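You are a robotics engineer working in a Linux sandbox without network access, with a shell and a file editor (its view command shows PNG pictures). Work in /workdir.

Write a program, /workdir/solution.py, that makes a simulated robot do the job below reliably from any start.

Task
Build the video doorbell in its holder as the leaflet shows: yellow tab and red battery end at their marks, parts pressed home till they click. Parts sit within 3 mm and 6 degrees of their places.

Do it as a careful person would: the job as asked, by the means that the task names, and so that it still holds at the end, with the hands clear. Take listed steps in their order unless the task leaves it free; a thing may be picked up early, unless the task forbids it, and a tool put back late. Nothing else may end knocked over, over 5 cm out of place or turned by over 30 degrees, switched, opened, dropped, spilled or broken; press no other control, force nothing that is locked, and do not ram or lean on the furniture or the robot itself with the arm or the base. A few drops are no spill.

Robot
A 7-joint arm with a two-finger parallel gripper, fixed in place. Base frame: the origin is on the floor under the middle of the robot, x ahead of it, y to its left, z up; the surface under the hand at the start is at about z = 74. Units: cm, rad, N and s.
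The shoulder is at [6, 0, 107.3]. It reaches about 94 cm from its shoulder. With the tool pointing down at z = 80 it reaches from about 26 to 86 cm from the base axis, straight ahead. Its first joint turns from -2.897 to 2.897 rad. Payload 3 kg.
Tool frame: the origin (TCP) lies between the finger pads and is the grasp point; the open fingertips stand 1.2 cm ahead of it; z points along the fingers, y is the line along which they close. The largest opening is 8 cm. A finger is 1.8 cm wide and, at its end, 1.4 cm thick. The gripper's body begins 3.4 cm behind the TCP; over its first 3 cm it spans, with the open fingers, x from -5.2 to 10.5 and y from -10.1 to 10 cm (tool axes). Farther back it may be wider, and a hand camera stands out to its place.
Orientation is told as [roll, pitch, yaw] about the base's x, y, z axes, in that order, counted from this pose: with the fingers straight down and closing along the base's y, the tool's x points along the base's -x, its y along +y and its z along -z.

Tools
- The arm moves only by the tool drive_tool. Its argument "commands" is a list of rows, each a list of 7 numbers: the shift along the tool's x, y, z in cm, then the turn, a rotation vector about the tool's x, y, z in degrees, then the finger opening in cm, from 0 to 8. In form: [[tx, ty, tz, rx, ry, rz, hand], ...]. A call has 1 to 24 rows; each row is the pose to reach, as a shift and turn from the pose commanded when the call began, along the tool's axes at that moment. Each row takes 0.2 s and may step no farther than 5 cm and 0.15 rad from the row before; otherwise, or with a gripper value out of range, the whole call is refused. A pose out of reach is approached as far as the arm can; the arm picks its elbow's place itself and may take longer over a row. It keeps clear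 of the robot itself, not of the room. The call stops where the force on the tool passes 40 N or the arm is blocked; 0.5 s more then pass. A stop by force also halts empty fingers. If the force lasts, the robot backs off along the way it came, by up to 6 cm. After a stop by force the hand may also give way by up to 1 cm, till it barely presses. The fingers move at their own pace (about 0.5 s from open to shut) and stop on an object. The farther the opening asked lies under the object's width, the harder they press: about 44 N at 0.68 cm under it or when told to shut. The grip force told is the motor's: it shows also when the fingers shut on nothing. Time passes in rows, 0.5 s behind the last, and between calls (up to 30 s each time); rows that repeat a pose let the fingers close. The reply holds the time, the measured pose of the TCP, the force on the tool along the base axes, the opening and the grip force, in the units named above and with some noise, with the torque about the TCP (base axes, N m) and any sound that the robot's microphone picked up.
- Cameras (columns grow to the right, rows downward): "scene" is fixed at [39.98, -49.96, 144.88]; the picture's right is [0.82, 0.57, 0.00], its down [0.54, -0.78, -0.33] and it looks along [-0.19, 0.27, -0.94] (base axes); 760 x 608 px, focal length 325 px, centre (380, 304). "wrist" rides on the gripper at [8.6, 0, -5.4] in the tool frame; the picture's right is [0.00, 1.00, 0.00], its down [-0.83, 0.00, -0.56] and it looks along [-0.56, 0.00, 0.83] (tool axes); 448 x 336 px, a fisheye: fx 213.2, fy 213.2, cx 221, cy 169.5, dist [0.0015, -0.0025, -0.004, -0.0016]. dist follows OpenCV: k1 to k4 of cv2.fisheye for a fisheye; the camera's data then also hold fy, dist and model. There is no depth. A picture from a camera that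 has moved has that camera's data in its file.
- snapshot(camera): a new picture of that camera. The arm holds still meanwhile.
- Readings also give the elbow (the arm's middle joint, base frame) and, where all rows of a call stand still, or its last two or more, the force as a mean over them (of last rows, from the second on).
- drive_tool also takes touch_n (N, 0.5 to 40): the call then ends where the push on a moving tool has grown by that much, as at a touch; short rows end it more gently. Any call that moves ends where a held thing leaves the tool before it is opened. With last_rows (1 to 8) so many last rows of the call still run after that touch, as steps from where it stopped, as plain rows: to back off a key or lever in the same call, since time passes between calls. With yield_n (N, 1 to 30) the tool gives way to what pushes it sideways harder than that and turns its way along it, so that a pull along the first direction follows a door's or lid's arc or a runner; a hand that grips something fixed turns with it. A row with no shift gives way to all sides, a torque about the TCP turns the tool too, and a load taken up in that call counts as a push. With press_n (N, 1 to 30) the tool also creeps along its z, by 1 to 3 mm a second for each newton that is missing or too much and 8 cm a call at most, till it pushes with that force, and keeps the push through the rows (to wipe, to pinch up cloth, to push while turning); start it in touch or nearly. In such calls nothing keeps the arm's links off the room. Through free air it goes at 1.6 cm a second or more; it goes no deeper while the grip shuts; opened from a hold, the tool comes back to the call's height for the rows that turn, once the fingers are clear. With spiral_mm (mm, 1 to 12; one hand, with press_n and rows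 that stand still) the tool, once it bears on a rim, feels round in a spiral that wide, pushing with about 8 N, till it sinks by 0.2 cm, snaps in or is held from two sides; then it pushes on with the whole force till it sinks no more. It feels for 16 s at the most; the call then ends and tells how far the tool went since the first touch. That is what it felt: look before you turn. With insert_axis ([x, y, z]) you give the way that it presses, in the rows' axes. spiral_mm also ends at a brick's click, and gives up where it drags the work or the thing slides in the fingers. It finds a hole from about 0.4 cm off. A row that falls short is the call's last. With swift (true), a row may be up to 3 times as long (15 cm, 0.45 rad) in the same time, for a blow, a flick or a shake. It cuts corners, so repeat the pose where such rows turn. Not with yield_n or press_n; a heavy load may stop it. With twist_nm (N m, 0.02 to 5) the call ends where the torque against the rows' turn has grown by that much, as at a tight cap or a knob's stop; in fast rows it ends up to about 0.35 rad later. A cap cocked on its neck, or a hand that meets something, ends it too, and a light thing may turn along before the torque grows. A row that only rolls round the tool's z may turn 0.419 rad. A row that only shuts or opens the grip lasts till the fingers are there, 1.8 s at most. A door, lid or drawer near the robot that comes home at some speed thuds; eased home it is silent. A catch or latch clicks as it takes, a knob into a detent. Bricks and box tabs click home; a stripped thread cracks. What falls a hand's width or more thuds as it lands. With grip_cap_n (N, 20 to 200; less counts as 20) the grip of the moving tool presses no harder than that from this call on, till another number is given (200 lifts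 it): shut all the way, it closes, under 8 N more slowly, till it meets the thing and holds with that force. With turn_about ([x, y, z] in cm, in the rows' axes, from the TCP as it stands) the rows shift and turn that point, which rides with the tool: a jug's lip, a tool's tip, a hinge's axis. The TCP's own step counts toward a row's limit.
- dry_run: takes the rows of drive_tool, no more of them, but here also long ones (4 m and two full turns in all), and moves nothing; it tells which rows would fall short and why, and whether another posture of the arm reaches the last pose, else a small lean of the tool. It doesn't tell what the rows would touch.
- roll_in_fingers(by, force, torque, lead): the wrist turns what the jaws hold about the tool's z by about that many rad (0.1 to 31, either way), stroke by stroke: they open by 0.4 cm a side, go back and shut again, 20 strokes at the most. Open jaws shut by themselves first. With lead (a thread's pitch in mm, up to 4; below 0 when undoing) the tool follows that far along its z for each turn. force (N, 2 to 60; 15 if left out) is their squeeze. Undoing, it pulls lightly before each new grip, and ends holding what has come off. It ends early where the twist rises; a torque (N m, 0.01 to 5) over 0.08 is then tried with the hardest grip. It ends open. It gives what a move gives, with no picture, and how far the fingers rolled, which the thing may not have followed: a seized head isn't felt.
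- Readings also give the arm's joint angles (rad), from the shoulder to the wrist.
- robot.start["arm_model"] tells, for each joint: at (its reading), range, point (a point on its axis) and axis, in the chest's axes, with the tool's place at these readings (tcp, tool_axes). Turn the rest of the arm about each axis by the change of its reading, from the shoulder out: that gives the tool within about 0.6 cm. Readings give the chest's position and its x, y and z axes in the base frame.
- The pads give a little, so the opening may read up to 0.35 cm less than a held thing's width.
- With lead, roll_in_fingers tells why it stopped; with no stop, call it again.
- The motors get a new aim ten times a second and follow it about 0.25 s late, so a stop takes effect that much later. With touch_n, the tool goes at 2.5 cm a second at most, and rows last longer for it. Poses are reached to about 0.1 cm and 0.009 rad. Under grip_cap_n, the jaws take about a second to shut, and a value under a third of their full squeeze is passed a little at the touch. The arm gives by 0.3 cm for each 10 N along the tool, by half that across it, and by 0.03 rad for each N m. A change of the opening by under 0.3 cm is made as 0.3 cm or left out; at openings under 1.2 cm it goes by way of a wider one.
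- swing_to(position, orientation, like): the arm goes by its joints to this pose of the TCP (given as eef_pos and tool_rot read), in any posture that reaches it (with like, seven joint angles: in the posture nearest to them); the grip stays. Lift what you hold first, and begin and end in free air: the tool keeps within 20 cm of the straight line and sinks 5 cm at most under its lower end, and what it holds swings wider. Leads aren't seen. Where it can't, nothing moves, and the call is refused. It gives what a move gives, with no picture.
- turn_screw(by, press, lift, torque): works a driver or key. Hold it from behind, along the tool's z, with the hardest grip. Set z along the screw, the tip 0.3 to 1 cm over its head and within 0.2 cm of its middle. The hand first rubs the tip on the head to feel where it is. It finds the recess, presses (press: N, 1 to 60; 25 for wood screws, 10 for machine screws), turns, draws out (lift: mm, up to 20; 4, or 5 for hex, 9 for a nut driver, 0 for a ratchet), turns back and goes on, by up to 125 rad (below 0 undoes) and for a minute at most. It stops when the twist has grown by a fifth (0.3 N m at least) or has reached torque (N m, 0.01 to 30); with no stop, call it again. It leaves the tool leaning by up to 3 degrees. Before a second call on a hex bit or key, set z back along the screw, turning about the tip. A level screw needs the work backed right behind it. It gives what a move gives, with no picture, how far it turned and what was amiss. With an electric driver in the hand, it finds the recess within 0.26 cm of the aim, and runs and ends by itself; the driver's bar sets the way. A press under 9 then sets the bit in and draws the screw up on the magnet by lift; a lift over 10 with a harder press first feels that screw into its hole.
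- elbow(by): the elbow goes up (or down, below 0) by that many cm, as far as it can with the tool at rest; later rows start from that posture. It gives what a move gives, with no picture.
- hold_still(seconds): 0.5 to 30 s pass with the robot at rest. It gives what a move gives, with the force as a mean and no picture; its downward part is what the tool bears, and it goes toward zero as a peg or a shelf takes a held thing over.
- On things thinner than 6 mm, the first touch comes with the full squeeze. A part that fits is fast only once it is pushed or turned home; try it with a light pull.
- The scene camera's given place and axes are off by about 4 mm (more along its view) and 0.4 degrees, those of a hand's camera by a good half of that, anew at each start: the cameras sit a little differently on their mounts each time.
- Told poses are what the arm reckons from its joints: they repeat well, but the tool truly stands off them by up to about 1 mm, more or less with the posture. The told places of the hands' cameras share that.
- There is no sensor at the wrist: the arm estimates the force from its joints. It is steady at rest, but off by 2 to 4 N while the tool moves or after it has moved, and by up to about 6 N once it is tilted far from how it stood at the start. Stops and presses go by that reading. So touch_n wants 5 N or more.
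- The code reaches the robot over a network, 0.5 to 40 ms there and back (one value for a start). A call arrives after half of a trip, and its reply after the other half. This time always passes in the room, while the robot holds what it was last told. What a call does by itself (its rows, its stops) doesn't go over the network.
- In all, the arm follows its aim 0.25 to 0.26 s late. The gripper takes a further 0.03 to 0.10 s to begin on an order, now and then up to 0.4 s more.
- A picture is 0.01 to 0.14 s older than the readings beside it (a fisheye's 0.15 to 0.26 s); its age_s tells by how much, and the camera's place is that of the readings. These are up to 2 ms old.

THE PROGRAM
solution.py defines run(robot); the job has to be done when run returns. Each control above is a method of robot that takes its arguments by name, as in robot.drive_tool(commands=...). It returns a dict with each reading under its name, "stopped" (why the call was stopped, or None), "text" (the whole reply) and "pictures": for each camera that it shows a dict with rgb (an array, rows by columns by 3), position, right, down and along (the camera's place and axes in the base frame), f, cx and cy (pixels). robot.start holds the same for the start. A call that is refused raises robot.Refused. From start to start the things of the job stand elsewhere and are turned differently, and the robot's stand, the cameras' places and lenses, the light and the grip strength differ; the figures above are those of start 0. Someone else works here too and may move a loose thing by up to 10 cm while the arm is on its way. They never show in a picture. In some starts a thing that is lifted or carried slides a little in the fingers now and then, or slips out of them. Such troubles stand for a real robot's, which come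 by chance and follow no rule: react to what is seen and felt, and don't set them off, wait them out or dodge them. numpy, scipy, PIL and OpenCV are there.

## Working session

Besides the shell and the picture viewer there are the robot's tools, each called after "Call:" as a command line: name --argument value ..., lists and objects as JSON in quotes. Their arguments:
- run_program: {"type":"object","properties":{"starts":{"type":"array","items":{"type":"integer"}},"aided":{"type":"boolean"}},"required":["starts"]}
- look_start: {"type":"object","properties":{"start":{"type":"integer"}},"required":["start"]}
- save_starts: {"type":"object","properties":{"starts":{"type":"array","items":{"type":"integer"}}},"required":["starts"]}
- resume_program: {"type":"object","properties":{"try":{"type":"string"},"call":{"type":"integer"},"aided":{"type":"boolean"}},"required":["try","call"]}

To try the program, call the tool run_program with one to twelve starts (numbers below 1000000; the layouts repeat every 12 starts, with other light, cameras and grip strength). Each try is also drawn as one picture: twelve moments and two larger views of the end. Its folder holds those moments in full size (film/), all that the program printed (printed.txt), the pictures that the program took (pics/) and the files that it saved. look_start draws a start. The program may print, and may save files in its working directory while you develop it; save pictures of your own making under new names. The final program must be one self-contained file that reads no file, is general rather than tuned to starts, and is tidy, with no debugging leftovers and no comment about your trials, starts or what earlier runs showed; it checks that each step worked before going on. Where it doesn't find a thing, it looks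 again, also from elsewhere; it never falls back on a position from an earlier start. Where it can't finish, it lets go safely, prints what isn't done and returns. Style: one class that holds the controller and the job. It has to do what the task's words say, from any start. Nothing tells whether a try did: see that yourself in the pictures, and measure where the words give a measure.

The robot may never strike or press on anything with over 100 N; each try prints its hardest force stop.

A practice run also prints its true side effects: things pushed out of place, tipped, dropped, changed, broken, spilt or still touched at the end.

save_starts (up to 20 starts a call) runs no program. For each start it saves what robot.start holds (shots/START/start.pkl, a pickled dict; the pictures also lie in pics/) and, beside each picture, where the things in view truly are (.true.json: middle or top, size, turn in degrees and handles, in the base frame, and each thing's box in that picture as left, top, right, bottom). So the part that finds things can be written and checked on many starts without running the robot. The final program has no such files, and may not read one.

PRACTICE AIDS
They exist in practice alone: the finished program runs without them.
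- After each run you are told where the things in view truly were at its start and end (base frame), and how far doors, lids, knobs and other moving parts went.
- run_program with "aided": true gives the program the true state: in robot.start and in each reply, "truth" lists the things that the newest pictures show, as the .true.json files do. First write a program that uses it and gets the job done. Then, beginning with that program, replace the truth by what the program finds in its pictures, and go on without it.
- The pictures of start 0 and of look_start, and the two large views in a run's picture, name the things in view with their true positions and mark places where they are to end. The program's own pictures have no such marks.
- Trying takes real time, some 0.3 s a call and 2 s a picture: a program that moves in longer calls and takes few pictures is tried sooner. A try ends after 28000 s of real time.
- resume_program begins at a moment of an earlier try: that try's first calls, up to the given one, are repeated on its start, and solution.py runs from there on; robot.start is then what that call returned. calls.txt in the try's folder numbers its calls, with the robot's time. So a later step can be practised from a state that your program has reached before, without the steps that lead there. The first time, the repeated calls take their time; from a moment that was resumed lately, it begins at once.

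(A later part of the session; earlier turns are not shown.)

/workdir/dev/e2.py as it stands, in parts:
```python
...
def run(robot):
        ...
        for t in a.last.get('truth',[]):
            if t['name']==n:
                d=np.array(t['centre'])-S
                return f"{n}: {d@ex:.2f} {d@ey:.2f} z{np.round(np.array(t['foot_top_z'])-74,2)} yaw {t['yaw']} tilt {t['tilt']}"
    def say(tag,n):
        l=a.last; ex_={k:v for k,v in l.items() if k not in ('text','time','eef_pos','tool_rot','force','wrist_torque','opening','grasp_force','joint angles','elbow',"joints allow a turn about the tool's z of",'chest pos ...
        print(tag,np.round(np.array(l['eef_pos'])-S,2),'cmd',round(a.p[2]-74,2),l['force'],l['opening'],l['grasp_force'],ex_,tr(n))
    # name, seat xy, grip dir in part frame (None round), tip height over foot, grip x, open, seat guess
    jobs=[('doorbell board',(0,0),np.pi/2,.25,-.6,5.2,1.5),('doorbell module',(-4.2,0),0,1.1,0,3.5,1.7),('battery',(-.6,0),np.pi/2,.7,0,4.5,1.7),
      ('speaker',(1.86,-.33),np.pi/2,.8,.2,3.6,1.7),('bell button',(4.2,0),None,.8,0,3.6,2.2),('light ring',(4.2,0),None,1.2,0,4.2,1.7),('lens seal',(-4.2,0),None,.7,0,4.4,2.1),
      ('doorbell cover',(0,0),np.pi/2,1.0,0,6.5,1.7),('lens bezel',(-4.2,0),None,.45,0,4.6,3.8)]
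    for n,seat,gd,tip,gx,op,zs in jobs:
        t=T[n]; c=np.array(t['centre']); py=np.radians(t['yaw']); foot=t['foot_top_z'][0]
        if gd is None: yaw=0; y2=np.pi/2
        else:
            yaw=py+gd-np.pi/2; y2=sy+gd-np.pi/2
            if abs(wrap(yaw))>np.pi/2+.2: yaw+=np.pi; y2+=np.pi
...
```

```bash
cd /workdir; cut -c1-230 runs/007_start1/printed.txt | sed 's/doorbell //'
```

```text
down [-0.07 23.28  2.25] cmd 2.25 [-1.4, 0.7, 0.9] 5.2 0.0 {} board: -23.80 0.20 z[0.8 2.2] yaw 67.0 tilt 0
grip [-0.07 23.28  2.25] cmd 2.25 [-1.4, 0.7, 1.0] 3.58 26.6 {'mean force': [-1.38, 0.66, 0.96]} board: -23.80 0.20 z[0.8 2.2] yaw 67.0 tilt 0
lift [-0.07 23.24 10.22] cmd 10.25 [-1.5, 1.6, -1.0] 3.58 27.2 {} board: -23.80 0.10 z[ 8.8 10.2] yaw 67.0 tilt 0
over [-0.03  0.63  5.48] cmd 5.45 [-0.8, 0.1, 0.1] 3.58 26.9 {'mean force': [-0.61, 0.53, -0.08]} board: -0.10 0.00 z[4.  5.4] yaw -90.0 tilt 0
stopped stopped in row 10: the force on the tool changed by as much as was asked; the commanded pose now lies on the row's line, as far along as the tool got
touch [-0.02  0.64  3.33] cmd 3.33 [-1.0, 1.1, 1.1] 3.58 27.1 {'stopped': "stopped in row 10: the force on the tool changed by as much as was asked; the commanded pose now lies on the row's line, as far along as the tool got", 'st
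push [-0.02  0.64  3.32] cmd 3.13 [-2.6, 1.3, 4.9] 3.58 27.5 {'mean force': [-2.58, 1.31, 4.95]} board: -0.10 0.00 z[1.9 3.3] yaw -90.0 tilt 0
push [-0.01  0.64  3.31] cmd 2.93 [-4.1, 1.4, 9.5] 3.58 26.6 {'mean force': [-4.23, 1.33, 9.59]} board: -0.10 0.00 z[1.8 3.3] yaw -90.0 tilt 0
OFF [60.78 -1.36 76.73] time: 23.3
eef_pos: [60.81, -1.36, 77.31]
tool_rot: [0.002, 0.002, -1.573]
force: [-5.6, 1.3, 14.2]
mean force: [-5.68, 1.38, 14.21]
wrist_torque: [-0.04, -0.09, 0.17]
opening: 3.58
grasp_force: 27.6
joint angles: [0.209, 0.559, -0.206, 2.189, 0.274, 0.417, 1.354]
elbow: [29.39, 3.2, 129.79]
joints allow a turn about the tool's z of: [1.222, -5.934]
chest position: [-0.04, 0.01, 107.32]
chest axes: [[1.0, 0.0, 0.0004], [0.0, 1.0, 0.0], [-0.0004, 0.0, 1.0]]
push [0.01 0.64 3.31] cmd 3.31 [-5.6, 1.3, 14.2] 3.58 27.6 {'mean force': [-5.68, 1.38, 14.21]} board: -0.10 0.00 z[1.8 3.3] yaw -90.0 tilt 0
push [0.01 0.64 3.3 ] cmd 3.11 [-8.2, 1.3, 19.2] 3.58 26.6 {'mean force': [-8.12, 1.4, 19.02]} board: -0.10 0.00 z[1.8 3.2] yaw -90.0 tilt 0
push [0.01 0.64 3.29] cmd 2.91 [-10.0, 1.4, 23.9] 3.58 27.3 {'mean force': [-9.99, 1.44, 23.74]} board: -0.10 0.00 z[1.8 3.2] yaw -90.0 tilt 0
open [0.02 0.63 3.28] cmd 3.34 [-0.1, 0.8, 1.1] 4.4 0.1 {'mean force': [-0.4, 0.75, 1.43]} board: 0.00 0.00 z[1.5 2.9] yaw -90.0 tilt 0
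OFF [60.81 -1.36 83.34] time: 29.4
eef_pos: [60.79, -1.35, 82.69]
tool_rot: [0.0, 0.0, -1.573]
force: [0.1, 2.8, -0.6]
wrist_torque: [-0.25, -0.12, -0.01]
opening: 4.38
grasp_force: 0.1
joint angles: [0.253, 0.426, -0.262, 2.222, 0.218, 0.517, 1.395]
elbow: [26.2, 3.01, 132.81]
joints allow a turn about the tool's z of: [1.222, -5.934]
chest position: [0.01, 0.01, 107.3]
chest axes: [[1.0, 0.0, -0.0001], [0.0, 1.0, 0.0], [0.0001, 0.0, 1.0]]
up [-0.01  0.65  8.69] cmd 8.69 [0.1, 2.8, -0.6] 4.38 0.1 {} board: 0.00 0.00 z[1.5 2.9] yaw -90.0 tilt 0
stopped stopped in row 9: the force on the tool changed by as much as was asked; the commanded pose now lies on the row's line, as far along as the tool got
touch [0.05 0.57 2.92] cmd 2.92 [-1.5, 1.2, 1.8] 0.0 18.1 {'stopped': "stopped in row 9: the force on the tool changed by as much as was asked; the commanded pose now lies on the row's line, as far along as the tool got", 'stopped
push [0.04 0.57 2.91] cmd 2.72 [-1.4, 1.0, 5.6] 0.0 18.8 {'mean force': [-1.64, 1.1, 5.64]} board: 0.00 0.10 z[1.5 2.9] yaw -90.0 tilt 0
push [0.04 0.57 2.91] cmd 2.52 [-1.9, 0.9, 9.7] 0.0 18.0 {'mean force': [-1.94, 0.91, 9.73]} board: 0.00 0.10 z[1.5 2.9] yaw -90.0 tilt 0
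OFF [60.85 -1.43 76.32] time: 36.4
eef_pos: [60.84, -1.43, 76.9]
tool_rot: [0.002, 0.0, -1.572]
force: [-3.7, 1.0, 14.4]
mean force: [-3.91, 0.97, 14.39]
wrist_torque: [-0.11, -0.16, 0.1]
opening: 0.0
grasp_force: 18.2
joint angles: [0.209, 0.569, -0.208, 2.183, 0.283, 0.412, 1.347]
elbow: [29.68, 3.33, 129.6]
joints allow a turn about the tool's z of: [1.222, -5.934]
chest position: [-0.03, 0.01, 107.3]
chest axes: [[1.0, 0.0, 0.0003], [0.0, 1.0, 0.0], [-0.0003, 0.0, 1.0]]
push [0.04 0.57 2.9 ] cmd 2.9 [-3.7, 1.0, 14.4] 0.0 18.2 {'mean force': [-3.91, 0.97, 14.39]} board: 0.00 0.10 z[1.5 2.9] yaw -90.0 tilt 0
push [0.04 0.57 2.9 ] cmd 2.7 [-5.8, 1.0, 19.0] 0.0 17.8 {'mean force': [-5.87, 1.02, 19.06]} board: 0.00 0.10 z[1.5 2.9] yaw -90.0 tilt 0
push [0.05 0.57 2.89] cmd 2.5 [-7.7, 1.1, 23.6] 0.0 18.3 {'mean force': [-7.82, 1.08, 23.71]} board: 0.00 0.10 z[1.5 2.9] yaw -90.0 tilt 0
OFF [60.84 -1.43 76.3 ] time: 39.7
eef_pos: [60.86, -1.43, 76.89]
tool_rot: [0.003, 0.0, -1.571]
force: [-9.7, 1.1, 28.3]
mean force: [-9.66, 1.11, 28.12]
wrist_torque: [-0.12, -0.07, 0.12]
opening: 0.0
grasp_force: 18.4
joint angles: [0.209, 0.571, -0.206, 2.182, 0.283, 0.41, 1.346]
elbow: [29.73, 3.3, 129.5]
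joints allow a turn about the tool's z of: [1.222, -5.934]
chest position: [-0.07, 0.0, 107.31]
chest axes: [[1.0, 0.0, 0.0007], [0.0, 1.0, 0.0], [-0.0007, 0.0, 1.0]]
push [0.06 0.57 2.89] cmd 2.89 [-9.7, 1.1, 28.3] 0.0 18.4 {'mean force': [-9.66, 1.11, 28.12]} board: 0.00 0.10 z[1.5 2.9] yaw -90.0 tilt 0
OFF [60.86 -1.43 82.89] time: 40.8
eef_pos: [60.85, -1.4, 81.71]
tool_rot: [-0.002, 0.0, -1.572]
force: [-0.4, 0.7, -0.6]
wrist_torque: [-0.07, -0.15, -0.09]
opening: 0.0
grasp_force: 18.2
joint angles: [0.251, 0.452, -0.258, 2.213, 0.234, 0.504, 1.382]
elbow: [26.8, 3.21, 132.29]
joints allow a turn about the tool's z of: [1.222, -5.934]
chest position: [0.01, 0.0, 107.3]
chest axes: [[1.0, 0.0, -0.0001], [0.0, 1.0, 0.0], [0.0001, 0.0, 1.0]]
up [0.05 0.6  7.71] cmd 7.71 [-0.4, 0.7, -0.6] 0.0 18.2 {} board: 0.00 0.10 z[1.5 2.9] yaw -90.0 tilt 0
down [-12.53   1.24   2.27] cmd 2.3 [-1.6, 2.5, 1.0] 3.47 0.0 {} module: -1.30 -12.50 z[0. 2.] yaw 48.0 tilt 0
grip [-12.5    1.26   2.34] cmd 2.3 [-0.9, 0.1, 4.1] 1.33 26.3 {'mean force': [-1.06, 0.37, 3.48]} module: -1.10 -12.20 z[0. 2.] yaw 46.0 tilt 0
lift [-12.58   1.26  10.31] cmd 10.3 [-1.6, 1.6, 0.6] 1.33 26.4 {} module: -1.00 -12.30 z[ 8. 10.] yaw 46.0 tilt 0
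over [0.02 4.15 6.55] cmd 6.5 [-0.4, 2.9, 0.8] 1.33 26.5 {'mean force': [-0.54, 1.52, 0.61]} module: -4.20 -0.30 z[4.2 6.2] yaw -91.0 tilt 0
stopped stopped in row 9: the force on the tool changed by as much as was asked; the commanded pose now lies on the row's line, as far along as the tool got
touch [0.02 4.15 4.45] cmd 4.45 [-2.3, 0.6, 1.3] 1.33 27.0 {'stopped': "stopped in row 9: the force on the tool changed by as much as was asked; the commanded pose now lies on the row's line, as far along as the tool got", 'stoppe
push [0.04 4.15 4.44] cmd 4.25 [-3.4, 0.6, 5.3] 1.33 26.5 {'mean force': [-3.51, 0.61, 5.34]} module: -4.20 -0.30 z[2.1 4.1] yaw -91.0 tilt 0
push [0.07 4.15 4.43] cmd 4.05 [-4.4, 0.5, 9.4] 1.33 26.6 {'mean force': [-4.5, 0.4, 9.47]} module: -4.20 -0.30 z[2.1 4.1] yaw -91.0 tilt 1
OFF [60.82  2.15 77.85] time: 67.7
eef_pos: [60.86, 2.16, 78.42]
tool_rot: [0.003, 0.004, -3.138]
force: [-3.8, 0.3, 13.2]
mean force: [-3.93, 0.33, 13.21]
wrist_torque: [-0.03, -0.15, 0.25]
opening: 1.33
grasp_force: 27.1
joint angles: [-0.257, 0.538, 0.265, 2.192, -0.326, 0.443, -2.876]
elbow: [28.79, -3.71, 130.4]
joints allow a turn about the tool's z of: [5.934, -1.222]
chest position: [-0.03, 0.0, 107.3]
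chest axes: [[1.0, 0.0, 0.0003], [0.0, 1.0, 0.0], [-0.0003, 0.0, 1.0]]
push [0.06 4.16 4.42] cmd 4.42 [-3.8, 0.3, 13.2] 1.33 27.1 {'mean force': [-3.93, 0.33, 13.21]} module: -4.20 -0.30 z[2.  4.1] yaw -91.0 tilt 1
push [0.1  4.17 4.41] cmd 4.22 [-4.7, 0.5, 17.8] 1.33 26.8 {'mean force': [-4.8, 0.58, 17.93]} module: -4.20 -0.20 z[2.  4.1] yaw -91.0 tilt 2
push [0.14 4.18 4.4 ] cmd 4.02 [-5.7, 0.6, 20.4] 1.33 26.9 {'mean force': [-5.83, 0.51, 20.47]} module: -4.20 -0.20 z[2.  4.1] yaw -91.0 tilt 2
open [0.12 4.18 4.43] cmd 4.45 [-0.8, 0.9, 0.9] 2.13 0.0 {'mean force': [-1.02, 0.82, 1.08]} module: -4.20 -0.10 z[1.8 3.9] yaw -91.0 tilt 0
OFF [60.94  2.18 84.45] time: 73.8
eef_pos: [60.83, 2.18, 83.88]
tool_rot: [0.002, 0.002, -3.138]
force: [-0.4, 0.7, -0.7]
wrist_torque: [-0.04, -0.2, -0.03]
opening: 2.13
grasp_force: 0.1
joint angles: [-0.314, 0.41, 0.339, 2.222, -0.26, 0.545, -2.923]
elbow: [25.6, -3.51, 133.2]
joints allow a turn about the tool's z of: [5.934, -1.222]
chest position: [0.01, 0.01, 107.29]
chest axes: [[1.0, 0.0, 0.0], [0.0, 1.0, 0.0], [0.0, 0.0, 1.0]]
up [0.03 4.18 9.88] cmd 9.88 [-0.4, 0.7, -0.7] 2.13 0.1 {} module: -4.20 -0.10 z[1.8 3.9] yaw -91.0 tilt 0
OFF [64.4824 -1.6656 82.1504] time: 77.4
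eef_pos: [62.54, 0.54, 83.11]
tool_rot: [0.002, -0.001, -1.843]
force: [-0.9, 2.4, 0.2]
wrist_torque: [-0.25, -0.24, -0.05]
opening: 8.0
grasp_force: 0.1
joint angles: [-1.232, 1.408, 1.417, 2.049, -1.497, 1.361, -3.644]
elbow: [24.1, -26.9, 111.2]
out of reach, approached as far as the arm can: row 11 (row 11: joint 7 at its end (1 is at the shoulder); short by 0.2 cm and 0.087 rad)
joints allow a turn about the tool's z of: [5.76, 0.0]
chest position: [0.01, 0.02, 107.29]
chest axes: [[1.0, 0.0, 0.0], [0.0, 1.0, -0.0001], [0.0, 0.0001, 1.0]]
OFF [42.2 27.6 84. ] time: 78.2
eef_pos: [62.44, 0.61, 83.09]
tool_rot: [0.002, 0.002, -1.843]
force: [-0.6, 1.6, -0.2]
wrist_torque: [-0.12, -0.15, -0.05]
opening: 4.82
grasp_force: 0.0
joint angles: [-1.246, 1.492, 1.457, 2.053, -1.555, 1.431, -3.639]
elbow: [23.81, -27.3, 108.88]
out of reach, approached as far as the arm can: row 1 (row 1: joint 7 at its end (1 is at the shoulder); short by 1.5 cm and 0.122 rad)
joints allow a turn about the tool's z of: [5.76, 0.0]
chest position: [0.01, 0.01, 107.29]
chest axes: [[1.0, 0.0, 0.0], [0.0, 1.0, 0.0], [0.0, 0.0, 1.0]]
stopped stopped in row 17: the force on the tool changed by as much as was asked; the commanded pose now lies on the row's line, as far along as the tool got
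down [-16.3   26.4    2.73] cmd 2.73 [-1.3, 0.8, -0.6] 4.51 0.2 {'stopped': "stopped in row 17: the force on the tool changed by as much as was asked; the commanded pose now lies on the row's line, as far along as the tool got", '
grip [-16.31  26.3    2.71] cmd 2.73 [-1.6, 0.9, 0.5] 0.0 2.8 {'mean force': [-1.37, 0.82, -0.44]} battery: -30.30 -18.60 z[0.  1.7] yaw -133.0 tilt 0
lift [-16.34  26.25  10.75] cmd 10.73 [-0.8, 0.3, -0.4] 0.0 2.9 {} battery: -30.30 -18.60 z[0.  1.7] yaw -133.0 tilt 0
OFF [44.5 24.4 85. ] time: 98.0
eef_pos: [44.5, 24.26, 84.82]
tool_rot: [0.002, 0.003, -1.192]
force: [-0.8, 1.3, 0.8]
wrist_torque: [-0.09, -0.05, 0.01]
opening: 0.0
grasp_force: 2.5
joint angles: [-0.969, 1.403, 1.491, 2.424, -1.52, 1.388, -3.646]
elbow: [30.5, -21.11, 111.89]
out of reach, approached as far as the arm can: row 6 (row 6: joint 7 at its end (1 is at the shoulder); short by 0.0 cm and 0.105 rad)
joints allow a turn about the tool's z of: [5.76, 0.0]
chest position: [0.01, 0.01, 107.29]
chest axes: [[1.0, 0.0, 0.0], [0.0, 1.0, 0.0], [0.0, 0.0, 1.0]]
OFF [60.8 -1.4 85. ] time: 98.7
eef_pos: [44.51, 24.27, 84.82]
tool_rot: [0.002, 0.003, -1.194]
force: [-0.8, 1.3, 0.9]
wrist_torque: [-0.1, -0.04, 0.01]
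opening: 0.0
grasp_force: 3.1
joint angles: [-0.967, 1.403, 1.491, 2.424, -1.52, 1.388, -3.644]
elbow: [30.5, -21.11, 111.89]
out of reach, approached as far as the arm can: row 1 (row 1: joint 7 at its end (1 is at the shoulder); short by 1.4 cm and 0.122 rad)
joints allow a turn about the tool's z of: [5.76, 0.0]
chest position: [0.01, 0.01, 107.29]
chest axes: [[1.0, 0.0, 0.0], [0.0, 1.0, 0.0], [0.0, 0.0, 1.0]]
OFF [60.8 -1.4 80.1] time: 99.5
eef_pos: [44.58, 24.08, 84.84]
tool_rot: [0.002, 0.003, -1.194]
force: [-0.2, 1.4, 0.1]
wrist_torque: [-0.12, -0.06, -0.07]
opening: 0.0
grasp_force: 2.7
joint angles: [-0.979, 1.477, 1.506, 2.426, -1.557, 1.452, -3.648]
elbow: [30.43, -21.59, 109.7]
out of reach, approached as far as the arm can: row 1 (row 1: joint 7 at its end (1 is at the shoulder); short by 1.7 cm and 0.0 rad)
joints allow a turn about the tool's z of: [5.585, 0.0]
chest position: [0.01, 0.01, 107.29]
chest axes: [[1.0, 0.0, 0.0], [0.0, 1.0, 0.0], [0.0, 0.0, 1.0]]
over [-16.22  26.08  10.84] cmd 10.84 [-0.2, 1.4, 0.1] 0.0 2.7 {'out of reach, approached as far as the arm can': 'row 1 (row 1: joint 7 at its end (1 is at the shoulder); short by 1.7 cm and 0.0 rad)'} battery: -30.30 -18.60 z[0.
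OFF [48.28742857 18.256      83.048     ] time: 100.6
eef_pos: [45.0, 23.65, 84.72]
tool_rot: [0.002, 0.003, -1.203]
force: [-1.2, 0.9, -0.5]
wrist_torque: [-0.14, -0.05, -0.08]
opening: 0.0
grasp_force: 2.9
joint angles: [-0.986, 1.445, 1.496, 2.421, -1.545, 1.422, -3.651]
elbow: [30.22, -21.61, 110.59]
out of reach, approached as far as the arm can: row 3 (row 3: joint 7 at its end (1 is at the shoulder); short by 0.4 cm and 0.017 rad)
joints allow a turn about the tool's z of: [5.76, 0.0]
chest position: [0.01, 0.01, 107.29]
chest axes: [[1.0, 0.0, 0.0], [0.0, 1.0, 0.0], [0.0, 0.0, 1.0]]
touch [-15.8   25.65  10.72] cmd 10.72 [-1.2, 0.9, -0.5] 0.0 2.9 {'out of reach, approached as far as the arm can': 'row 3 (row 3: joint 7 at its end (1 is at the shoulder); short by 0.4 cm and 0.017 rad)'} battery: -30.30 -18.60 
push [-15.81  25.66  10.52] cmd 10.52 [-0.4, 1.6, 0.1] 0.0 2.8 {'mean force': [-0.46, 1.59, 0.06]} battery: -30.30 -18.60 z[0.  1.7] yaw -133.0 tilt 0
push [-15.81  25.66  10.29] cmd 10.32 [-0.8, 1.7, 0.9] 0.0 2.6 {'mean force': [-0.82, 1.64, 0.75]} battery: -30.30 -18.60 z[0.  1.7] yaw -133.0 tilt 0
push [-15.82  25.66  10.1 ] cmd 10.12 [-0.4, 2.2, 1.1] 0.0 2.3 {'mean force': [-0.41, 2.22, 1.04]} battery: -30.30 -18.60 z[0.  1.7] yaw -133.0 tilt 0
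push [-15.82  25.66   9.95] cmd 9.92 [-0.5, 1.9, 0.8] 0.0 2.8 {'mean force': [-0.52, 1.8, 0.6]} battery: -30.30 -18.60 z[0.  1.7] yaw -133.0 tilt 0
push [-15.81  25.65   9.75] cmd 9.72 [-0.8, 1.5, 0.2] 0.0 2.1 {'mean force': [-0.74, 1.45, 0.21]} battery: -30.30 -18.60 z[0.  1.7] yaw -133.0 tilt 0
open [-15.84  25.68   9.85] cmd 9.8 [0.3, 1.6, -0.3] 0.8 0.1 {'mean force': [0.04, 1.46, -0.22]} battery: -30.30 -18.60 z[0.  1.7] yaw -133.0 tilt 0
up [-15.9   25.61  15.82] cmd 15.8 [-0.7, 1.3, 0.3] 0.8 0.0 {} battery: -30.30 -18.60 z[0.  1.7] yaw -133.0 tilt 0
OFF [64.8 -2.  82. ] time: 110.7
eef_pos: [44.94, 23.56, 89.79]
tool_rot: [0.003, -0.005, -1.208]
force: [-1.5, 1.3, -0.4]
wrist_torque: [-0.12, -0.29, -0.09]
opening: 8.0
grasp_force: 0.1
joint angles: [-0.976, 1.721, 1.684, 2.421, -1.592, 1.759, -3.641]
elbow: [30.4, -21.4, 103.51]
out of reach, approached as far as the arm can: row 1 (row 1: joint 2, 7 at its end (1 is at the shoulder); short by 3.3 cm and 0.122 rad)
joints allow a turn about the tool's z of: [5.585, 0.0]
chest position: [0.01, 0.01, 107.29]
chest axes: [[1.0, 0.0, 0.0], [0.0, 1.0, 0.0], [0.0, 0.0, 1.0]]
OFF [59.87975881 31.11232577 84.        ] time: 111.9
eef_pos: [45.14, 23.58, 89.68]
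tool_rot: [0.003, -0.005, -1.208]
force: [-1.2, 2.4, 0.1]
wrist_torque: [-0.31, -0.27, -0.05]
opening: 4.0
grasp_force: 0.0
joint angles: [-0.974, 1.719, 1.681, 2.416, -1.593, 1.758, -3.644]
elbow: [30.38, -21.31, 103.51]
out of reach, approached as far as the arm can: row 1 (row 1: joint 2, 7 at its end (1 is at the shoulder); short by 2.8 cm and 0.122 rad)
joints allow a turn about the tool's z of: [5.585, 0.0]
< truncated lines 239-602 >
...the tool's z of: [6.283, 0.0]
chest position: [0.01, 0.01, 107.29]
chest axes: [[1.0, 0.0, 0.0], [0.0, 1.0, 0.0], [0.0, 0.0, 1.0]]
over [-13.89  20.94  51.35] cmd 51.35 [-1.4, 0.7, -0.1] 0.0 24.5 {'out of reach, approached as far as the arm can': 'row 1 (row 1: joint 2, 7 at its end (1 is at the shoulder); short by 1.6 cm and 0.0 rad)'} lens seal: 28.60 -3.10
OFF [ 48.80409091  16.65727273 118.81136364] time: 180.1
eef_pos: [46.96, 18.56, 124.29]
tool_rot: [-0.026, -0.026, -1.086]
force: [-1.5, 2.1, 1.1]
wrist_torque: [-0.25, -0.18, 0.04]
opening: 0.0
grasp_force: 24.9
joint angles: [-0.225, 1.726, 2.721, 1.789, -1.436, 2.759, -3.641]
elbow: [38.29, -3.91, 109.8]
out of reach, approached as far as the arm can: row 5 (row 5: joint 2, 7 at its end (1 is at the shoulder); short by 0.5 cm and 0.017 rad)
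joints allow a turn about the tool's z of: [6.283, 0.0]
chest position: [0.01, 0.01, 107.29]
chest axes: [[1.0, 0.0, 0.0], [0.0, 1.0, 0.0], [0.0, 0.0, 1.0]]
touch [-13.84  20.56  50.29] cmd 50.29 [-1.5, 2.1, 1.1] 0.0 24.9 {'out of reach, approached as far as the arm can': 'row 5 (row 5: joint 2, 7 at its end (1 is at the shoulder); short by 0.5 cm and 0.017 rad)'} lens seal: 28.60 -3.
push [-13.83  20.56  50.09] cmd 50.09 [-0.2, 2.3, 0.8] 0.0 25.3 {'mean force': [-0.32, 2.22, 1.01]} lens seal: 28.60 -3.10 z[0.8 2.5] yaw 38.0 tilt 0
push [-13.84  20.57  49.92] cmd 49.89 [-0.8, 1.9, 0.6] 0.0 24.7 {'mean force': [-0.79, 1.85, 0.52]} lens seal: 28.60 -3.10 z[0.8 2.5] yaw 38.0 tilt 0
push [-13.92  20.62  49.7 ] cmd 49.69 [-1.2, 1.2, 1.2] 0.0 24.9 {'mean force': [-1.13, 1.21, 1.31]} lens seal: 28.60 -3.10 z[0.8 2.5] yaw 38.0 tilt 0
push [-13.92  20.63  49.53] cmd 49.49 [-0.5, 0.9, 0.9] 0.0 24.2 {'mean force': [-0.48, 0.97, 0.78]} lens seal: 28.60 -3.10 z[0.8 2.5] yaw 38.0 tilt 0
push [-13.9   20.64  49.32] cmd 49.29 [-0.9, 1.2, 1.6] 0.0 24.5 {'mean force': [-0.87, 1.14, 1.56]} lens seal: 28.60 -3.10 z[0.8 2.5] yaw 38.0 tilt 0
open [-13.9   20.74  49.32] cmd 49.37 [-0.2, 1.3, 0.5] 0.8 0.1 {'mean force': [-0.41, 1.07, 0.5]} lens seal: 28.60 -3.10 z[0.8 2.5] yaw 38.0 tilt 0
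OFF [ 46.9   18.64 129.37] time: 190.8
eef_pos: [46.79, 18.61, 128.82]
tool_rot: [-0.027, -0.028, -1.085]
force: [-0.1, 2.3, 1.2]
wrist_torque: [-0.25, -0.01, -0.1]
opening: 0.8
grasp_force: 0.1
joint angles: [-0.065, 1.642, 2.859, 1.644, -1.538, 2.896, -3.637]
elbow: [38.2, 0.2, 113.02]
out of reach, approached as far as the arm can: row 4 (row 4: joint 3, 7 at its end (1 is at the shoulder); short by 0.5 cm and 0.0 rad)
joints allow a turn about the tool's z of: [6.283, 0.0]
chest position: [0.01, 0.01, 107.29]
chest axes: [[1.0, 0.0, 0.0], [0.0, 1.0, 0.0], [0.0, 0.0, 1.0]]
up [-14.01  20.61  54.82] cmd 54.82 [-0.1, 2.3, 1.2] 0.8 0.1 {'out of reach, approached as far as the arm can': 'row 4 (row 4: joint 3, 7 at its end (1 is at the shoulder); short by 0.5 cm and 0.0 rad)'} lens seal: 28.60 -3.10 z[0
OFF [64.8 -2.  82. ] time: 192.0
eef_pos: [46.79, 18.54, 128.54]
tool_rot: [-0.026, -0.028, -1.077]
force: [-1.5, 2.4, 1.5]
wrist_torque: [-0.18, -0.2, -0.02]
opening: 7.98
grasp_force: 0.0
joint angles: [-0.07, 1.651, 2.855, 1.655, -1.534, 2.894, -3.646]
elbow: [38.2, 0.11, 112.68]
out of reach, approached as far as the arm can: row 1 (row 1: joint 3, 7 at its end (1 is at the shoulder); short by 3.6 cm and 0.07 rad)
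joints allow a turn about the tool's z of: [6.283, 0.0]
chest position: [0.01, 0.01, 107.29]
chest axes: [[1.0, 0.0, 0.0], [0.0, 1.0, 0.0], [0.0, 0.0, 1.0]]
OFF [ 64.4 -25.3  84. ] time: 193.2
eef_pos: [47.33, 17.07, 127.02]
tool_rot: [-0.025, -0.029, -1.099]
force: [-0.5, 1.5, 1.2]
wrist_torque: [-0.05, -0.13, -0.07]
opening: 6.45
grasp_force: 0.0
joint angles: [-0.106, 1.698, 2.855, 1.707, -1.531, 2.896, -3.643]
elbow: [38.4, -1.11, 111.11]
out of reach, approached as far as the arm can: row 1 (row 1: joint 2, 3, 7 at its end (1 is at the shoulder); short by 1.6 cm and 0.017 rad)
joints allow a turn about the tool's z of: [6.283, 0.0]
chest position: [0.01, 0.01, 107.29]
chest axes: [[1.0, 0.0, 0.0], [0.0, 1.0, 0.0], [0.0, 0.0, 1.0]]
OFF [ 58.87735294 -11.59205882  93.18294118] time: 194.1
eef_pos: [47.41, 16.33, 126.22]
tool_rot: [-0.025, -0.028, -1.099]
force: [-1.2, 2.0, 1.2]
wrist_torque: [-0.15, -0.18, -0.02]
opening: 6.45
grasp_force: 0.0
joint angles: [-0.124, 1.724, 2.857, 1.737, -1.524, 2.897, -3.644]
elbow: [38.49, -1.7, 110.29]
out of reach, approached as far as the arm can: row 1 (row 1: joint 2, 3, 7 at its end (1 is at the shoulder); short by 1.0 cm and 0.0 rad)
joints allow a turn about the tool's z of: [6.283, 0.0]
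chest position: [0.01, 0.01, 107.29]
chest axes: [[1.0, 0.0, 0.0], [0.0, 1.0, 0.0], [0.0, 0.0, 1.0]]
down [-13.39  18.33  52.22] cmd 52.22 [-1.2, 2.0, 1.2] 6.45 0.0 {'out of reach, approached as far as the arm can': 'row 1 (row 1: joint 2, 3, 7 at its end (1 is at the shoulder); short by 1.0 cm and 0.0 rad)'} cover: 23.3
grip [-13.39  18.33  52.23] cmd 52.22 [-1.2, 2.0, 1.2] 0.03 0.1 {'mean force': [-1.17, 2.03, 1.17]} cover: 23.30 3.60 z[0.8 3.2] yaw -93.0 tilt 0
OFF [ 47.41  16.33 134.22] time: 198.0
eef_pos: [47.27, 16.38, 127.54]
tool_rot: [-0.025, -0.029, -1.099]
force: [0.3, 1.8, -0.7]
wrist_torque: [-0.03, -0.07, -0.18]
opening: 0.03
grasp_force: 0.1
joint angles: [-0.124, 1.684, 2.857, 1.698, -1.513, 2.896, -3.644]
elbow: [38.29, -1.72, 111.6]
out of reach, approached as far as the arm can: row 1 (row 1: joint 2, 3, 7 at its end (1 is at the shoulder); short by 0.7 cm and 0.0 rad)
joints allow a turn about the tool's z of: [6.283, 0.0]
chest position: [0.01, 0.01, 107.29]
chest axes: [[1.0, 0.0, 0.0], [0.0, 1.0, 0.0], [0.0, 0.0, 1.0]]
lift [-13.53  18.38  53.54] cmd 53.54 [0.3, 1.8, -0.7] 0.03 0.1 {'out of reach, approached as far as the arm can': 'row 1 (row 1: joint 2, 3, 7 at its end (1 is at the shoulder); short by 0.7 cm and 0.0 rad)'} cover: 23.3
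OFF [60.8 -2.  85. ] time: 201.9
eef_pos: [53.02, 8.35, 85.01]
tool_rot: [-0.005, 0.002, -1.592]
force: [-0.6, 1.2, -1.3]
wrist_torque: [-0.22, 0.01, -0.09]
opening: 0.03
grasp_force: 0.0
joint angles: [-1.297, 1.447, 1.501, 2.347, -1.525, 1.435, -3.649]
elbow: [22.4, -28.0, 110.6]
out of reach, approached as far as the arm can: row 3 (row 3: joint 7 at its end (1 is at the shoulder); short by 1.5 cm and 0.017 rad)
joints allow a turn about the tool's z of: [5.76, 0.0]
chest position: [0.01, 0.01, 107.29]
chest axes: [[1.0, -0.0001, 0.0], [0.0001, 1.0, 0.0], [0.0, 0.0, 1.0]]
OFF [60.8 -2.  80.4] time: 202.6
eef_pos: [53.24, 8.14, 84.95]
tool_rot: [0.004, 0.002, -1.6]
force: [-0.3, 1.4, -0.9]
wrist_torque: [-0.24, 0.01, -0.06]
opening: 0.03
grasp_force: 0.0
joint angles: [-1.304, 1.463, 1.503, 2.347, -1.543, 1.443, -3.643]
elbow: [22.3, -28.21, 110.2]
out of reach, approached as far as the arm can: row 1 (row 1: joint 7 at its end (1 is at the shoulder); short by 1.7 cm and 0.0 rad)
joints allow a turn about the tool's z of: [5.76, 0.0]
chest position: [0.01, 0.01, 107.29]
chest axes: [[1.0, 0.0, 0.0], [0.0, 1.0, 0.0], [0.0, 0.0, 1.0]]
over [-7.56 10.14 10.95] cmd 10.95 [-0.3, 1.4, -0.9] 0.03 0.0 {'out of reach, approached as far as the arm can': 'row 1 (row 1: joint 7 at its end (1 is at the shoulder); short by 1.7 cm and 0.0 rad)'} cover: 23.30 3.60 z
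OFF [56.8688  3.2728 81.278 ] time: 204.0
eef_pos: [53.58, 7.63, 84.58]
tool_rot: [0.002, 0.0, -1.609]
force: [-2.8, 1.4, 0.2]
wrist_torque: [-0.17, -0.19, -0.03]
opening: 0.03
grasp_force: 0.1
joint angles: [-1.307, 1.463, 1.494, 2.339, -1.548, 1.44, -3.646]
elbow: [22.22, -28.2, 110.09]
out of reach, approached as far as the arm can: row 4 (row 4: joint 7 at its end (1 is at the shoulder); short by 0.5 cm and 0.017 rad)
joints allow a turn about the tool's z of: [5.76, 0.0]
chest position: [0.01, 0.01, 107.29]
chest axes: [[1.0, 0.0, 0.0], [0.0, 1.0, 0.0], [0.0, 0.0, 1.0]]
touch [-7.22  9.63 10.58] cmd 10.58 [-2.8, 1.4, 0.2] 0.03 0.1 {'out of reach, approached as far as the arm can': 'row 4 (row 4: joint 7 at its end (1 is at the shoulder); short by 0.5 cm and 0.017 rad)'} cover: 23.30 3.60
push [-7.26  9.61 10.37] cmd 10.38 [-1.2, 1.5, 0.7] 0.03 0.0 {'mean force': [-1.11, 1.6, 0.75]} cover: 23.30 3.60 z[0.8 3.2] yaw -93.0 tilt 0
push [-7.28  9.62 10.18] cmd 10.18 [-0.6, 1.5, 1.7] 0.03 0.1 {'mean force': [-0.6, 1.54, 1.63]} cover: 23.30 3.60 z[0.8 3.2] yaw -93.0 tilt 0
push [-7.25  9.64  9.98] cmd 9.98 [-0.6, 2.1, 1.5] 0.03 0.1 {'mean force': [-0.47, 2.02, 1.49]} cover: 23.30 3.60 z[0.8 3.2] yaw -93.0 tilt 0
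push [-7.25  9.65  9.79] cmd 9.78 [-0.6, 1.8, 1.8] 0.03 0.0 {'mean force': [-0.57, 1.82, 1.79]} cover: 23.30 3.60 z[0.8 3.2] yaw -93.0 tilt 0
push [-7.24  9.64  9.59] cmd 9.58 [-0.1, 1.3, 1.1] 0.03 0.0 {'mean force': [-0.11, 1.32, 1.14]} cover: 23.30 3.60 z[0.8 3.2] yaw -93.0 tilt 0
open [-7.24  9.64  9.59] cmd 9.64 [-0.1, 1.3, 1.2] 0.88 0.1 {'mean force': [-0.12, 1.32, 1.17]} cover: 23.30 3.60 z[0.8 3.2] yaw -93.0 tilt 0
up [-7.3   9.71 15.55] cmd 15.64 [-0.9, 1.9, -0.2] 0.88 0.0 {} cover: 23.30 3.60 z[0.8 3.2] yaw -93.0 tilt 0
OFF [64.8 -2.  82. ] time: 214.1
eef_pos: [53.52, 7.74, 89.55]
tool_rot: [0.004, -0.007, -1.609]
force: [-0.6, 1.1, 0.6]
wrist_torque: [-0.04, -0.21, -0.03]
opening: 8.0
grasp_force: 0.1
joint angles: [-1.292, 1.721, 1.684, 2.337, -1.607, 1.759, -3.641]
elbow: [22.51, -27.91, 103.49]
out of reach, approached as far as the arm can: row 1 (row 1: joint 2, 7 at its end (1 is at the shoulder); short by 1.3 cm and 0.122 rad)
joints allow a turn about the tool's z of: [5.585, 0.0]
chest position: [0.01, 0.01, 107.29]
chest axes: [[1.0, 0.0, 0.0], [0.0, 1.0, 0.0], [0.0, 0.0, 1.0]]
OFF [63.  14.9 84. ] time: 215.3
eef_pos: [53.52, 7.74, 89.55]
tool_rot: [0.004, -0.007, -1.609]
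force: [-0.7, 1.1, 0.7]
wrist_torque: [-0.04, -0.21, -0.03]
opening: 4.8
grasp_force: 0.0
joint angles: [-1.292, 1.721, 1.684, 2.337, -1.607, 1.759, -3.641]
elbow: [22.51, -27.91, 103.49]
out of reach, approached as far as the arm can: row 1 (row 1: joint 2, 7 at its end (1 is at the shoulder); short by 1.0 cm and 0.122 rad)
joints allow a turn about the tool's z of: [5.585, 0.0]
chest position: [0.01, 0.01, 107.29]
chest axes: [[1.0, 0.0, 0.0], [0.0, 1.0, 0.0], [0.0, 0.0, 1.0]]
OFF [63.   14.9  76.45] time: 222.3
eef_pos: [62.26, 14.36, 77.51]
tool_rot: [0.002, -0.007, -1.609]
force: [-0.5, 0.8, 0.4]
wrist_torque: [-0.13, -0.11, 0.04]
opening: 4.5
grasp_force: 0.1
joint angles: [-0.916, 1.442, 1.304, 1.962, -1.555, 1.281, -3.646]
elbow: [31.6, -20.17, 109.19]
out of reach, approached as far as the arm can: row 9 (row 9: joint 7 at its end (1 is at the shoulder); short by 1.4 cm and 0.0 rad)
joints allow a turn about the tool's z of: [5.76, 0.0]
chest position: [0.01, 0.01, 107.29]
chest axes: [[1.0, 0.0, 0.0], [0.0, 1.0, 0.0], [0.0, 0.0, 1.0]]
down [ 1.46 16.36  3.51] cmd 3.51 [-0.5, 0.8, 0.4] 4.5 0.1 {'out of reach, approached as far as the arm can': 'row 9 (row 9: joint 7 at its end (1 is at the shoulder); short by 1.4 cm and 0.0 rad)'} lens bezel: -16.90 2.20 z[0.8 1
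grip [ 1.46 16.36  3.51] cmd 3.51 [-0.4, 0.7, 0.4] 0.0 18.6 {'mean force': [-0.45, 0.69, 0.38]} lens bezel: -16.90 2.20 z[0.8 1.9] yaw -104.0 tilt 0
OFF [62.26 14.36 85.51] time: 226.3
eef_pos: [62.33, 14.12, 84.57]
tool_rot: [0.005, -0.005, -1.618]
force: [-0.4, 1.0, 0.6]
wrist_torque: [-0.07, -0.03, -0.08]
opening: 0.0
grasp_force: 18.7
joint angles: [-0.97, 1.461, 1.473, 1.997, -1.517, 1.438, -3.648]
elbow: [30.61, -21.4, 110.0]
out of reach, approached as far as the arm can: row 4 (row 4: joint 7 at its end (1 is at the shoulder); short by 1.0 cm and 0.017 rad)
joints allow a turn about the tool's z of: [5.76, 0.0]
chest position: [0.01, 0.01, 107.29]
chest axes: [[1.0, 0.0, 0.0], [0.0, 1.0, 0.0], [0.0, 0.0, 1.0]]
lift [ 1.53 16.12 10.57] cmd 10.57 [-0.4, 1.0, 0.6] 0.0 18.7 {'out of reach, approached as far as the arm can': 'row 4 (row 4: joint 7 at its end (1 is at the shoulder); short by 1.0 cm and 0.017 rad)'} lens bezel: -16.90 2.20 z[0
OFF [62.33 14.12 85.  ] time: 227.0
eef_pos: [62.32, 14.14, 84.54]
tool_rot: [0.005, -0.005, -1.618]
force: [0.0, 1.3, 0.7]
wrist_torque: [-0.09, 0.02, -0.07]
opening: 0.0
grasp_force: 19.1
joint angles: [-0.97, 1.461, 1.471, 1.997, -1.518, 1.436, -3.648]
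elbow: [30.61, -21.4, 110.0]
out of reach, approached as far as the arm can: row 1 (row 1: joint 7 at its end (1 is at the shoulder); short by 0.0 cm and 0.122 rad)
joints allow a turn about the tool's z of: [5.76, 0.0]
chest position: [0.01, 0.01, 107.29]
chest axes: [[1.0, 0.0, 0.0], [0.0, 1.0, 0.0], [0.0, 0.0, 1.0]]
over [-0.04  4.21  6.7 ] cmd 6.65 [0.1, -0.2, -0.2] 0.0 18.9 {'mean force': [0.17, -0.06, -0.45]} lens bezel: -16.90 2.20 z[0.8 1.9] yaw -104.0 tilt 0
stopped stopped in row 6: the force on the tool changed by as much as was asked; the commanded pose now lies on the row's line, as far along as the tool got
touch [-0.02  4.17  5.08] cmd 5.08 [-0.3, 2.3, 1.2] 0.0 18.4 {'stopped': "stopped in row 6: the force on the tool changed by as much as was asked; the commanded pose now lies on the row's line, as far along as the tool got", 'stop
push [-0.01  4.18  5.07] cmd 4.88 [-0.7, 2.2, 5.1] 0.0 18.8 {'mean force': [-0.86, 2.08, 5.11]} lens bezel: -16.90 2.20 z[0.8 1.9] yaw -104.0 tilt 0
push [0.03 4.2  5.06] cmd 4.68 [-1.3, 1.9, 9.5] 0.0 18.5 {'mean force': [-1.64, 1.81, 9.68]} lens bezel: -16.90 2.20 z[0.8 1.9] yaw -104.0 tilt 0
OFF [60.78  2.17 78.48] time: 239.1
eef_pos: [60.83, 2.21, 79.04]
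tool_rot: [-0.002, 0.0, 1.569]
force: [-0.6, 1.5, 13.8]
mean force: [-0.67, 1.44, 13.92]
wrist_torque: [-0.33, -0.06, 0.14]
opening: 0.0
grasp_force: 18.7
joint angles: [-1.215, 1.419, 1.335, 2.087, -1.553, 1.292, -0.717]
elbow: [24.51, -26.79, 110.22]
joints allow a turn about the tool's z of: [2.793, -2.793]
chest position: [-0.02, 0.01, 107.29]
chest axes: [[1.0, 0.0, 0.0003], [0.0, 1.0, 0.0], [-0.0003, 0.0, 1.0]]
push [0.03 4.21 5.04] cmd 5.04 [-0.6, 1.5, 13.8] 0.0 18.7 {'mean force': [-0.67, 1.44, 13.92]} lens bezel: -16.90 2.20 z[0.8 1.9] yaw -104.0 tilt 0
push [0.02 4.22 4.94] cmd 4.84 [-3.3, 0.0, 16.8] 0.0 19.1 {'mean force': [-3.09, -0.05, 17.01], 'heard': 'snap'} lens bezel: -16.90 2.20 z[0.8 1.9] yaw -104.0 tilt 0
push [0.03 4.23 4.93] cmd 4.64 [-1.8, -0.1, 21.3] 0.0 18.2 {'mean force': [-1.96, -0.2, 21.37]} lens bezel: -16.90 2.20 z[0.8 1.9] yaw -104.0 tilt 0
open [0.03 4.23 4.97] cmd 4.98 [-0.7, 0.7, 1.6] 0.8 0.1 {'mean force': [-0.72, 0.64, 1.85]} lens bezel: -16.90 2.20 z[0.8 1.9] yaw -104.0 tilt 0
OFF [60.83  2.23 84.98] time: 245.3
eef_pos: [60.74, 2.25, 84.36]
tool_rot: [-0.002, 0.0, 1.569]
force: [0.0, 0.9, -0.4]
wrist_torque: [-0.2, -0.05, -0.16]
opening: 0.8
grasp_force: 0.1
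joint angles: [-1.246, 1.361, 1.431, 2.115, -1.461, 1.346, -0.726]
elbow: [23.71, -26.9, 112.72]
joints allow a turn about the tool's z of: [2.793, -2.793]
chest position: [0.01, 0.01, 107.29]
chest axes: [[1.0, 0.0, 0.0], [0.0, 1.0, 0.0], [0.0, 0.0, 1.0]]
up [-0.06  4.25 10.36] cmd 10.36 [0.0, 0.9, -0.4] 0.8 0.1 {} lens bezel: -16.90 2.20 z[0.8 1.9] yaw -104.0 tilt 0
```

```bash
cd /workdir; cat > dev/base.py <<'EOF'
import numpy as np, cv2, pickle, json, time
from scipy.spatial.transform import Rotation as Rot
R0=np.diag([-1.,1,-1])
def Rtool(rpy): return Rot.from_euler('xyz',rpy).as_matrix()@R0
def wrap(a): return (a+np.pi)%(2*np.pi)-np.pi
def split(p,R):
    z=R[:,2]; ax=np.cross([0,0,-1.],z); s=np.linalg.norm(ax)
    lean=ax/max(s,1e-9)*np.arctan2(s,-z[2]); M=Rot.from_rotvec(-lean).as_matrix()@R@R0
    mid=np.arctan2(p[1],p[0]-6)+.785
    return mid+wrap(np.arctan2(M[1,0],M[0,0])-mid),lean
def join(yaw,lean=(0,0,0)): return Rot.from_rotvec(lean).as_matrix()@Rtool([0,0,yaw])
class Arm:
    def __init__(s,robot):
        s.r=robot; s.last=robot.start; s.hand=s.last['opening']; s.log=[]
    @property
    def p(s): return np.array(s.last['eef_pos'],float)
    @property
    def R(s): return Rtool(s.last['tool_rot'])
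    def call(s,rows,**kw):
        s.last=s.r.drive_tool(commands=[[float(x) for x in r]+[float(min(8,s.hand))] for r in rows],**kw)
        if any(k.startswith('out of') for k in s.last): print('SHORT',[v for k,v in s.last.items() if k.startswith('out of')]); s.last['stopped']='short'
        if s.last.get('heard'): print('   HEARD',s.last['heard'])
        return s.last
    def go(s,p=None,yaw=None,lean=(0,0,0),R=None,hand=None,step=4.,hold=2,**kw):
        p0,Ra=s.p,s.R; p=p0 if p is None else np.array(p,float)
        if R is None: R=Ra if yaw is None else join(yaw,lean)
        if hand is not None: s.hand=hand
        y0,l0=split(p0,Ra); y1,l1=split(p,R)
        n=int(max(1,np.ceil(np.linalg.norm(p-p0)/step),np.ceil((abs(y1-y0)+np.linalg.norm(l1-l0))/.135)))
        way=[(p0+(p-p0)*t,join(y0+(y1-y0)*t,l0+(l1-l0)*t)) for t in np.arange(1,n+1)/n]; way+=way[-1:]*hold
        for i in range(0,len(way),22):
            s.call([np.r_[Ra.T@(q-p0),Rot.from_matrix(Ra.T@Q).as_rotvec(degrees=True)] for q,Q in way[i:i+22]],**kw)
            if s.last['stopped']: break
            p0,Ra=way[i:i+22][-1]
        return s.last
    def nudge(s,d=(0,0,0),step=2.,hold=2,hand=None,**kw):
        if hand is not None: s.hand=hand
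        d=s.R.T@np.array(d,float); n=int(max(1,np.ceil(np.linalg.norm(d)/step)))
        return s.call([np.r_[d*min(k/n,1),0,0,0] for k in range(1,n+1+hold)],**kw)
    def snap(s,cam='wrist',name=None):
        r=s.r.snapshot(camera=cam); pic=r['pictures'][cam]
        s.log.append(dict(name=name,cam=cam,pic=pic,truth=r.get('truth'),read={k:v for k,v in s.last.items() if k not in('pictures','wrist','scene')}))
        return pic
    def save(s,fn='log.pkl'):
        pickle.dump(s.log,open(fn,'wb'))
EOF
cat > dev/e2.py <<'EOF'
def run(robot):
    a=Arm(robot)
    T={t['name']:t for t in robot.start['truth']}
    S=np.array([60.8,-2.0,74]); sy=-np.pi/2
    ex=np.array([np.cos(sy),np.sin(sy),0]); ey=np.array([-ex[1],ex[0],0])
    def tr(n):
        for t in a.last.get('truth',[]):
            if t['name']==n:
                d=np.array(t['centre'])-S
                return f"| {d@ex:.1f} {d@ey:.1f} z{t['foot_top_z'][0]-74:.1f} y{t['yaw']:.0f} t{t['tilt']}"
    def say(tag,n):
        l=a.last; d=a.p-S
        print(f" {tag} {d@ex:.2f} {d@ey:.2f} {d[2]:.2f} F{np.round(l['force']).astype(int)} o{l['opening']} g{l['grasp_force']:.0f}",'STOP' if l['stopped'] else '',tr(n))
    jobs=[('doorbell board',(0,0),np.pi/2,.25,-.6,5.2,1.5),('doorbell module',(-4.2,0),0,1.35,0,3.5,1.7),('battery',(-.6,0),np.pi/2,.8,0,4.5,1.7),
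      ('speaker',(1.86,-.33),np.pi/2,.8,.2,3.6,1.7),('bell button',(4.2,0),None,.8,0,3.6,2.2),('light ring',(4.2,0),None,1.2,0,4.2,1.7),('lens seal',(-4.2,0),None,.7,0,4.4,2.1),
      ('doorbell cover',(0,0),np.pi/2,1.0,0,6.5,1.7),('lens bezel',(-4.2,0),None,.45,0,4.6,3.8)]
    for n,seat,gd,tip,gx,op,zs in jobs:
        print(n)
        t=T[n]; c=np.array(t['centre']); py=np.radians(t['yaw']); foot=t['foot_top_z'][0]
        if gd is None: yaw=0; y2=np.pi/2
        else:
            yaw=py+gd-np.pi/2; y2=sy+gd-np.pi/2
            if abs(wrap(yaw))>np.pi/2+.2: yaw+=np.pi; y2+=np.pi
        p=np.r_[c[:2]+gx*np.array([np.cos(py),np.sin(py)]),foot+tip+1.2]
        a.go([p[0],p[1],84],yaw,hand=op); a.snap(name=n+'_pre')
        a.go(p,yaw,step=2,touch_n=8)
        a.nudge(hand=0,grip_cap_n=20 if 'seal' in n else 45,hold=7); say('grip',n); a.snap(name=n+'_grip')
        a.nudge([0,0,8]); a.snap(name=n+'_held')
        q=S+ex*(seat[0]+gx)+ey*seat[1]+[0,0,zs+tip+1.2]
        a.go([q[0],q[1],85],y2); 
        a.go(q+[0,0,2.5 if n!='lens bezel' else 1.2],y2,step=2); a.snap(name=n+'_over'); say('over',n)
        a.go(q+[0,0,-.9],y2,step=.3,touch_n=6); say('touch',n)
        if n!='doorbell board':
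          for k in range(5):
            a.nudge([0,0,-.3]); say('push',n)
            if a.last['force'][2]>28 or a.last['stopped'] or a.last.get('heard'): break
          a.nudge([0,0,a.last['force'][2]/25])
        a.snap(name=n+'_in')
        a.nudge(hand=a.last['opening']+.8,hold=3)
        a.nudge([0,0,6]); say('up',n)
        if n=='doorbell board':
            a.go(S+ex*-.6+[0,0,5],hand=0,hold=3)
            a.go(S+ex*-.6+[0,0,2],step=.3,touch_n=6); say('touch',n)
            a.nudge(hold=15,press_n=30); say('press',n); 
            a.nudge([0,0,-.3]); say('push',n)
            a.nudge([0,0,6]); say('up',n)
        a.go(S+[4,0,8],0,hand=8); a.snap(name=n+'_after')
    a.save()
EOF
cat dev/base.py dev/e2.py > solution.py
```

```text
(no output)
```

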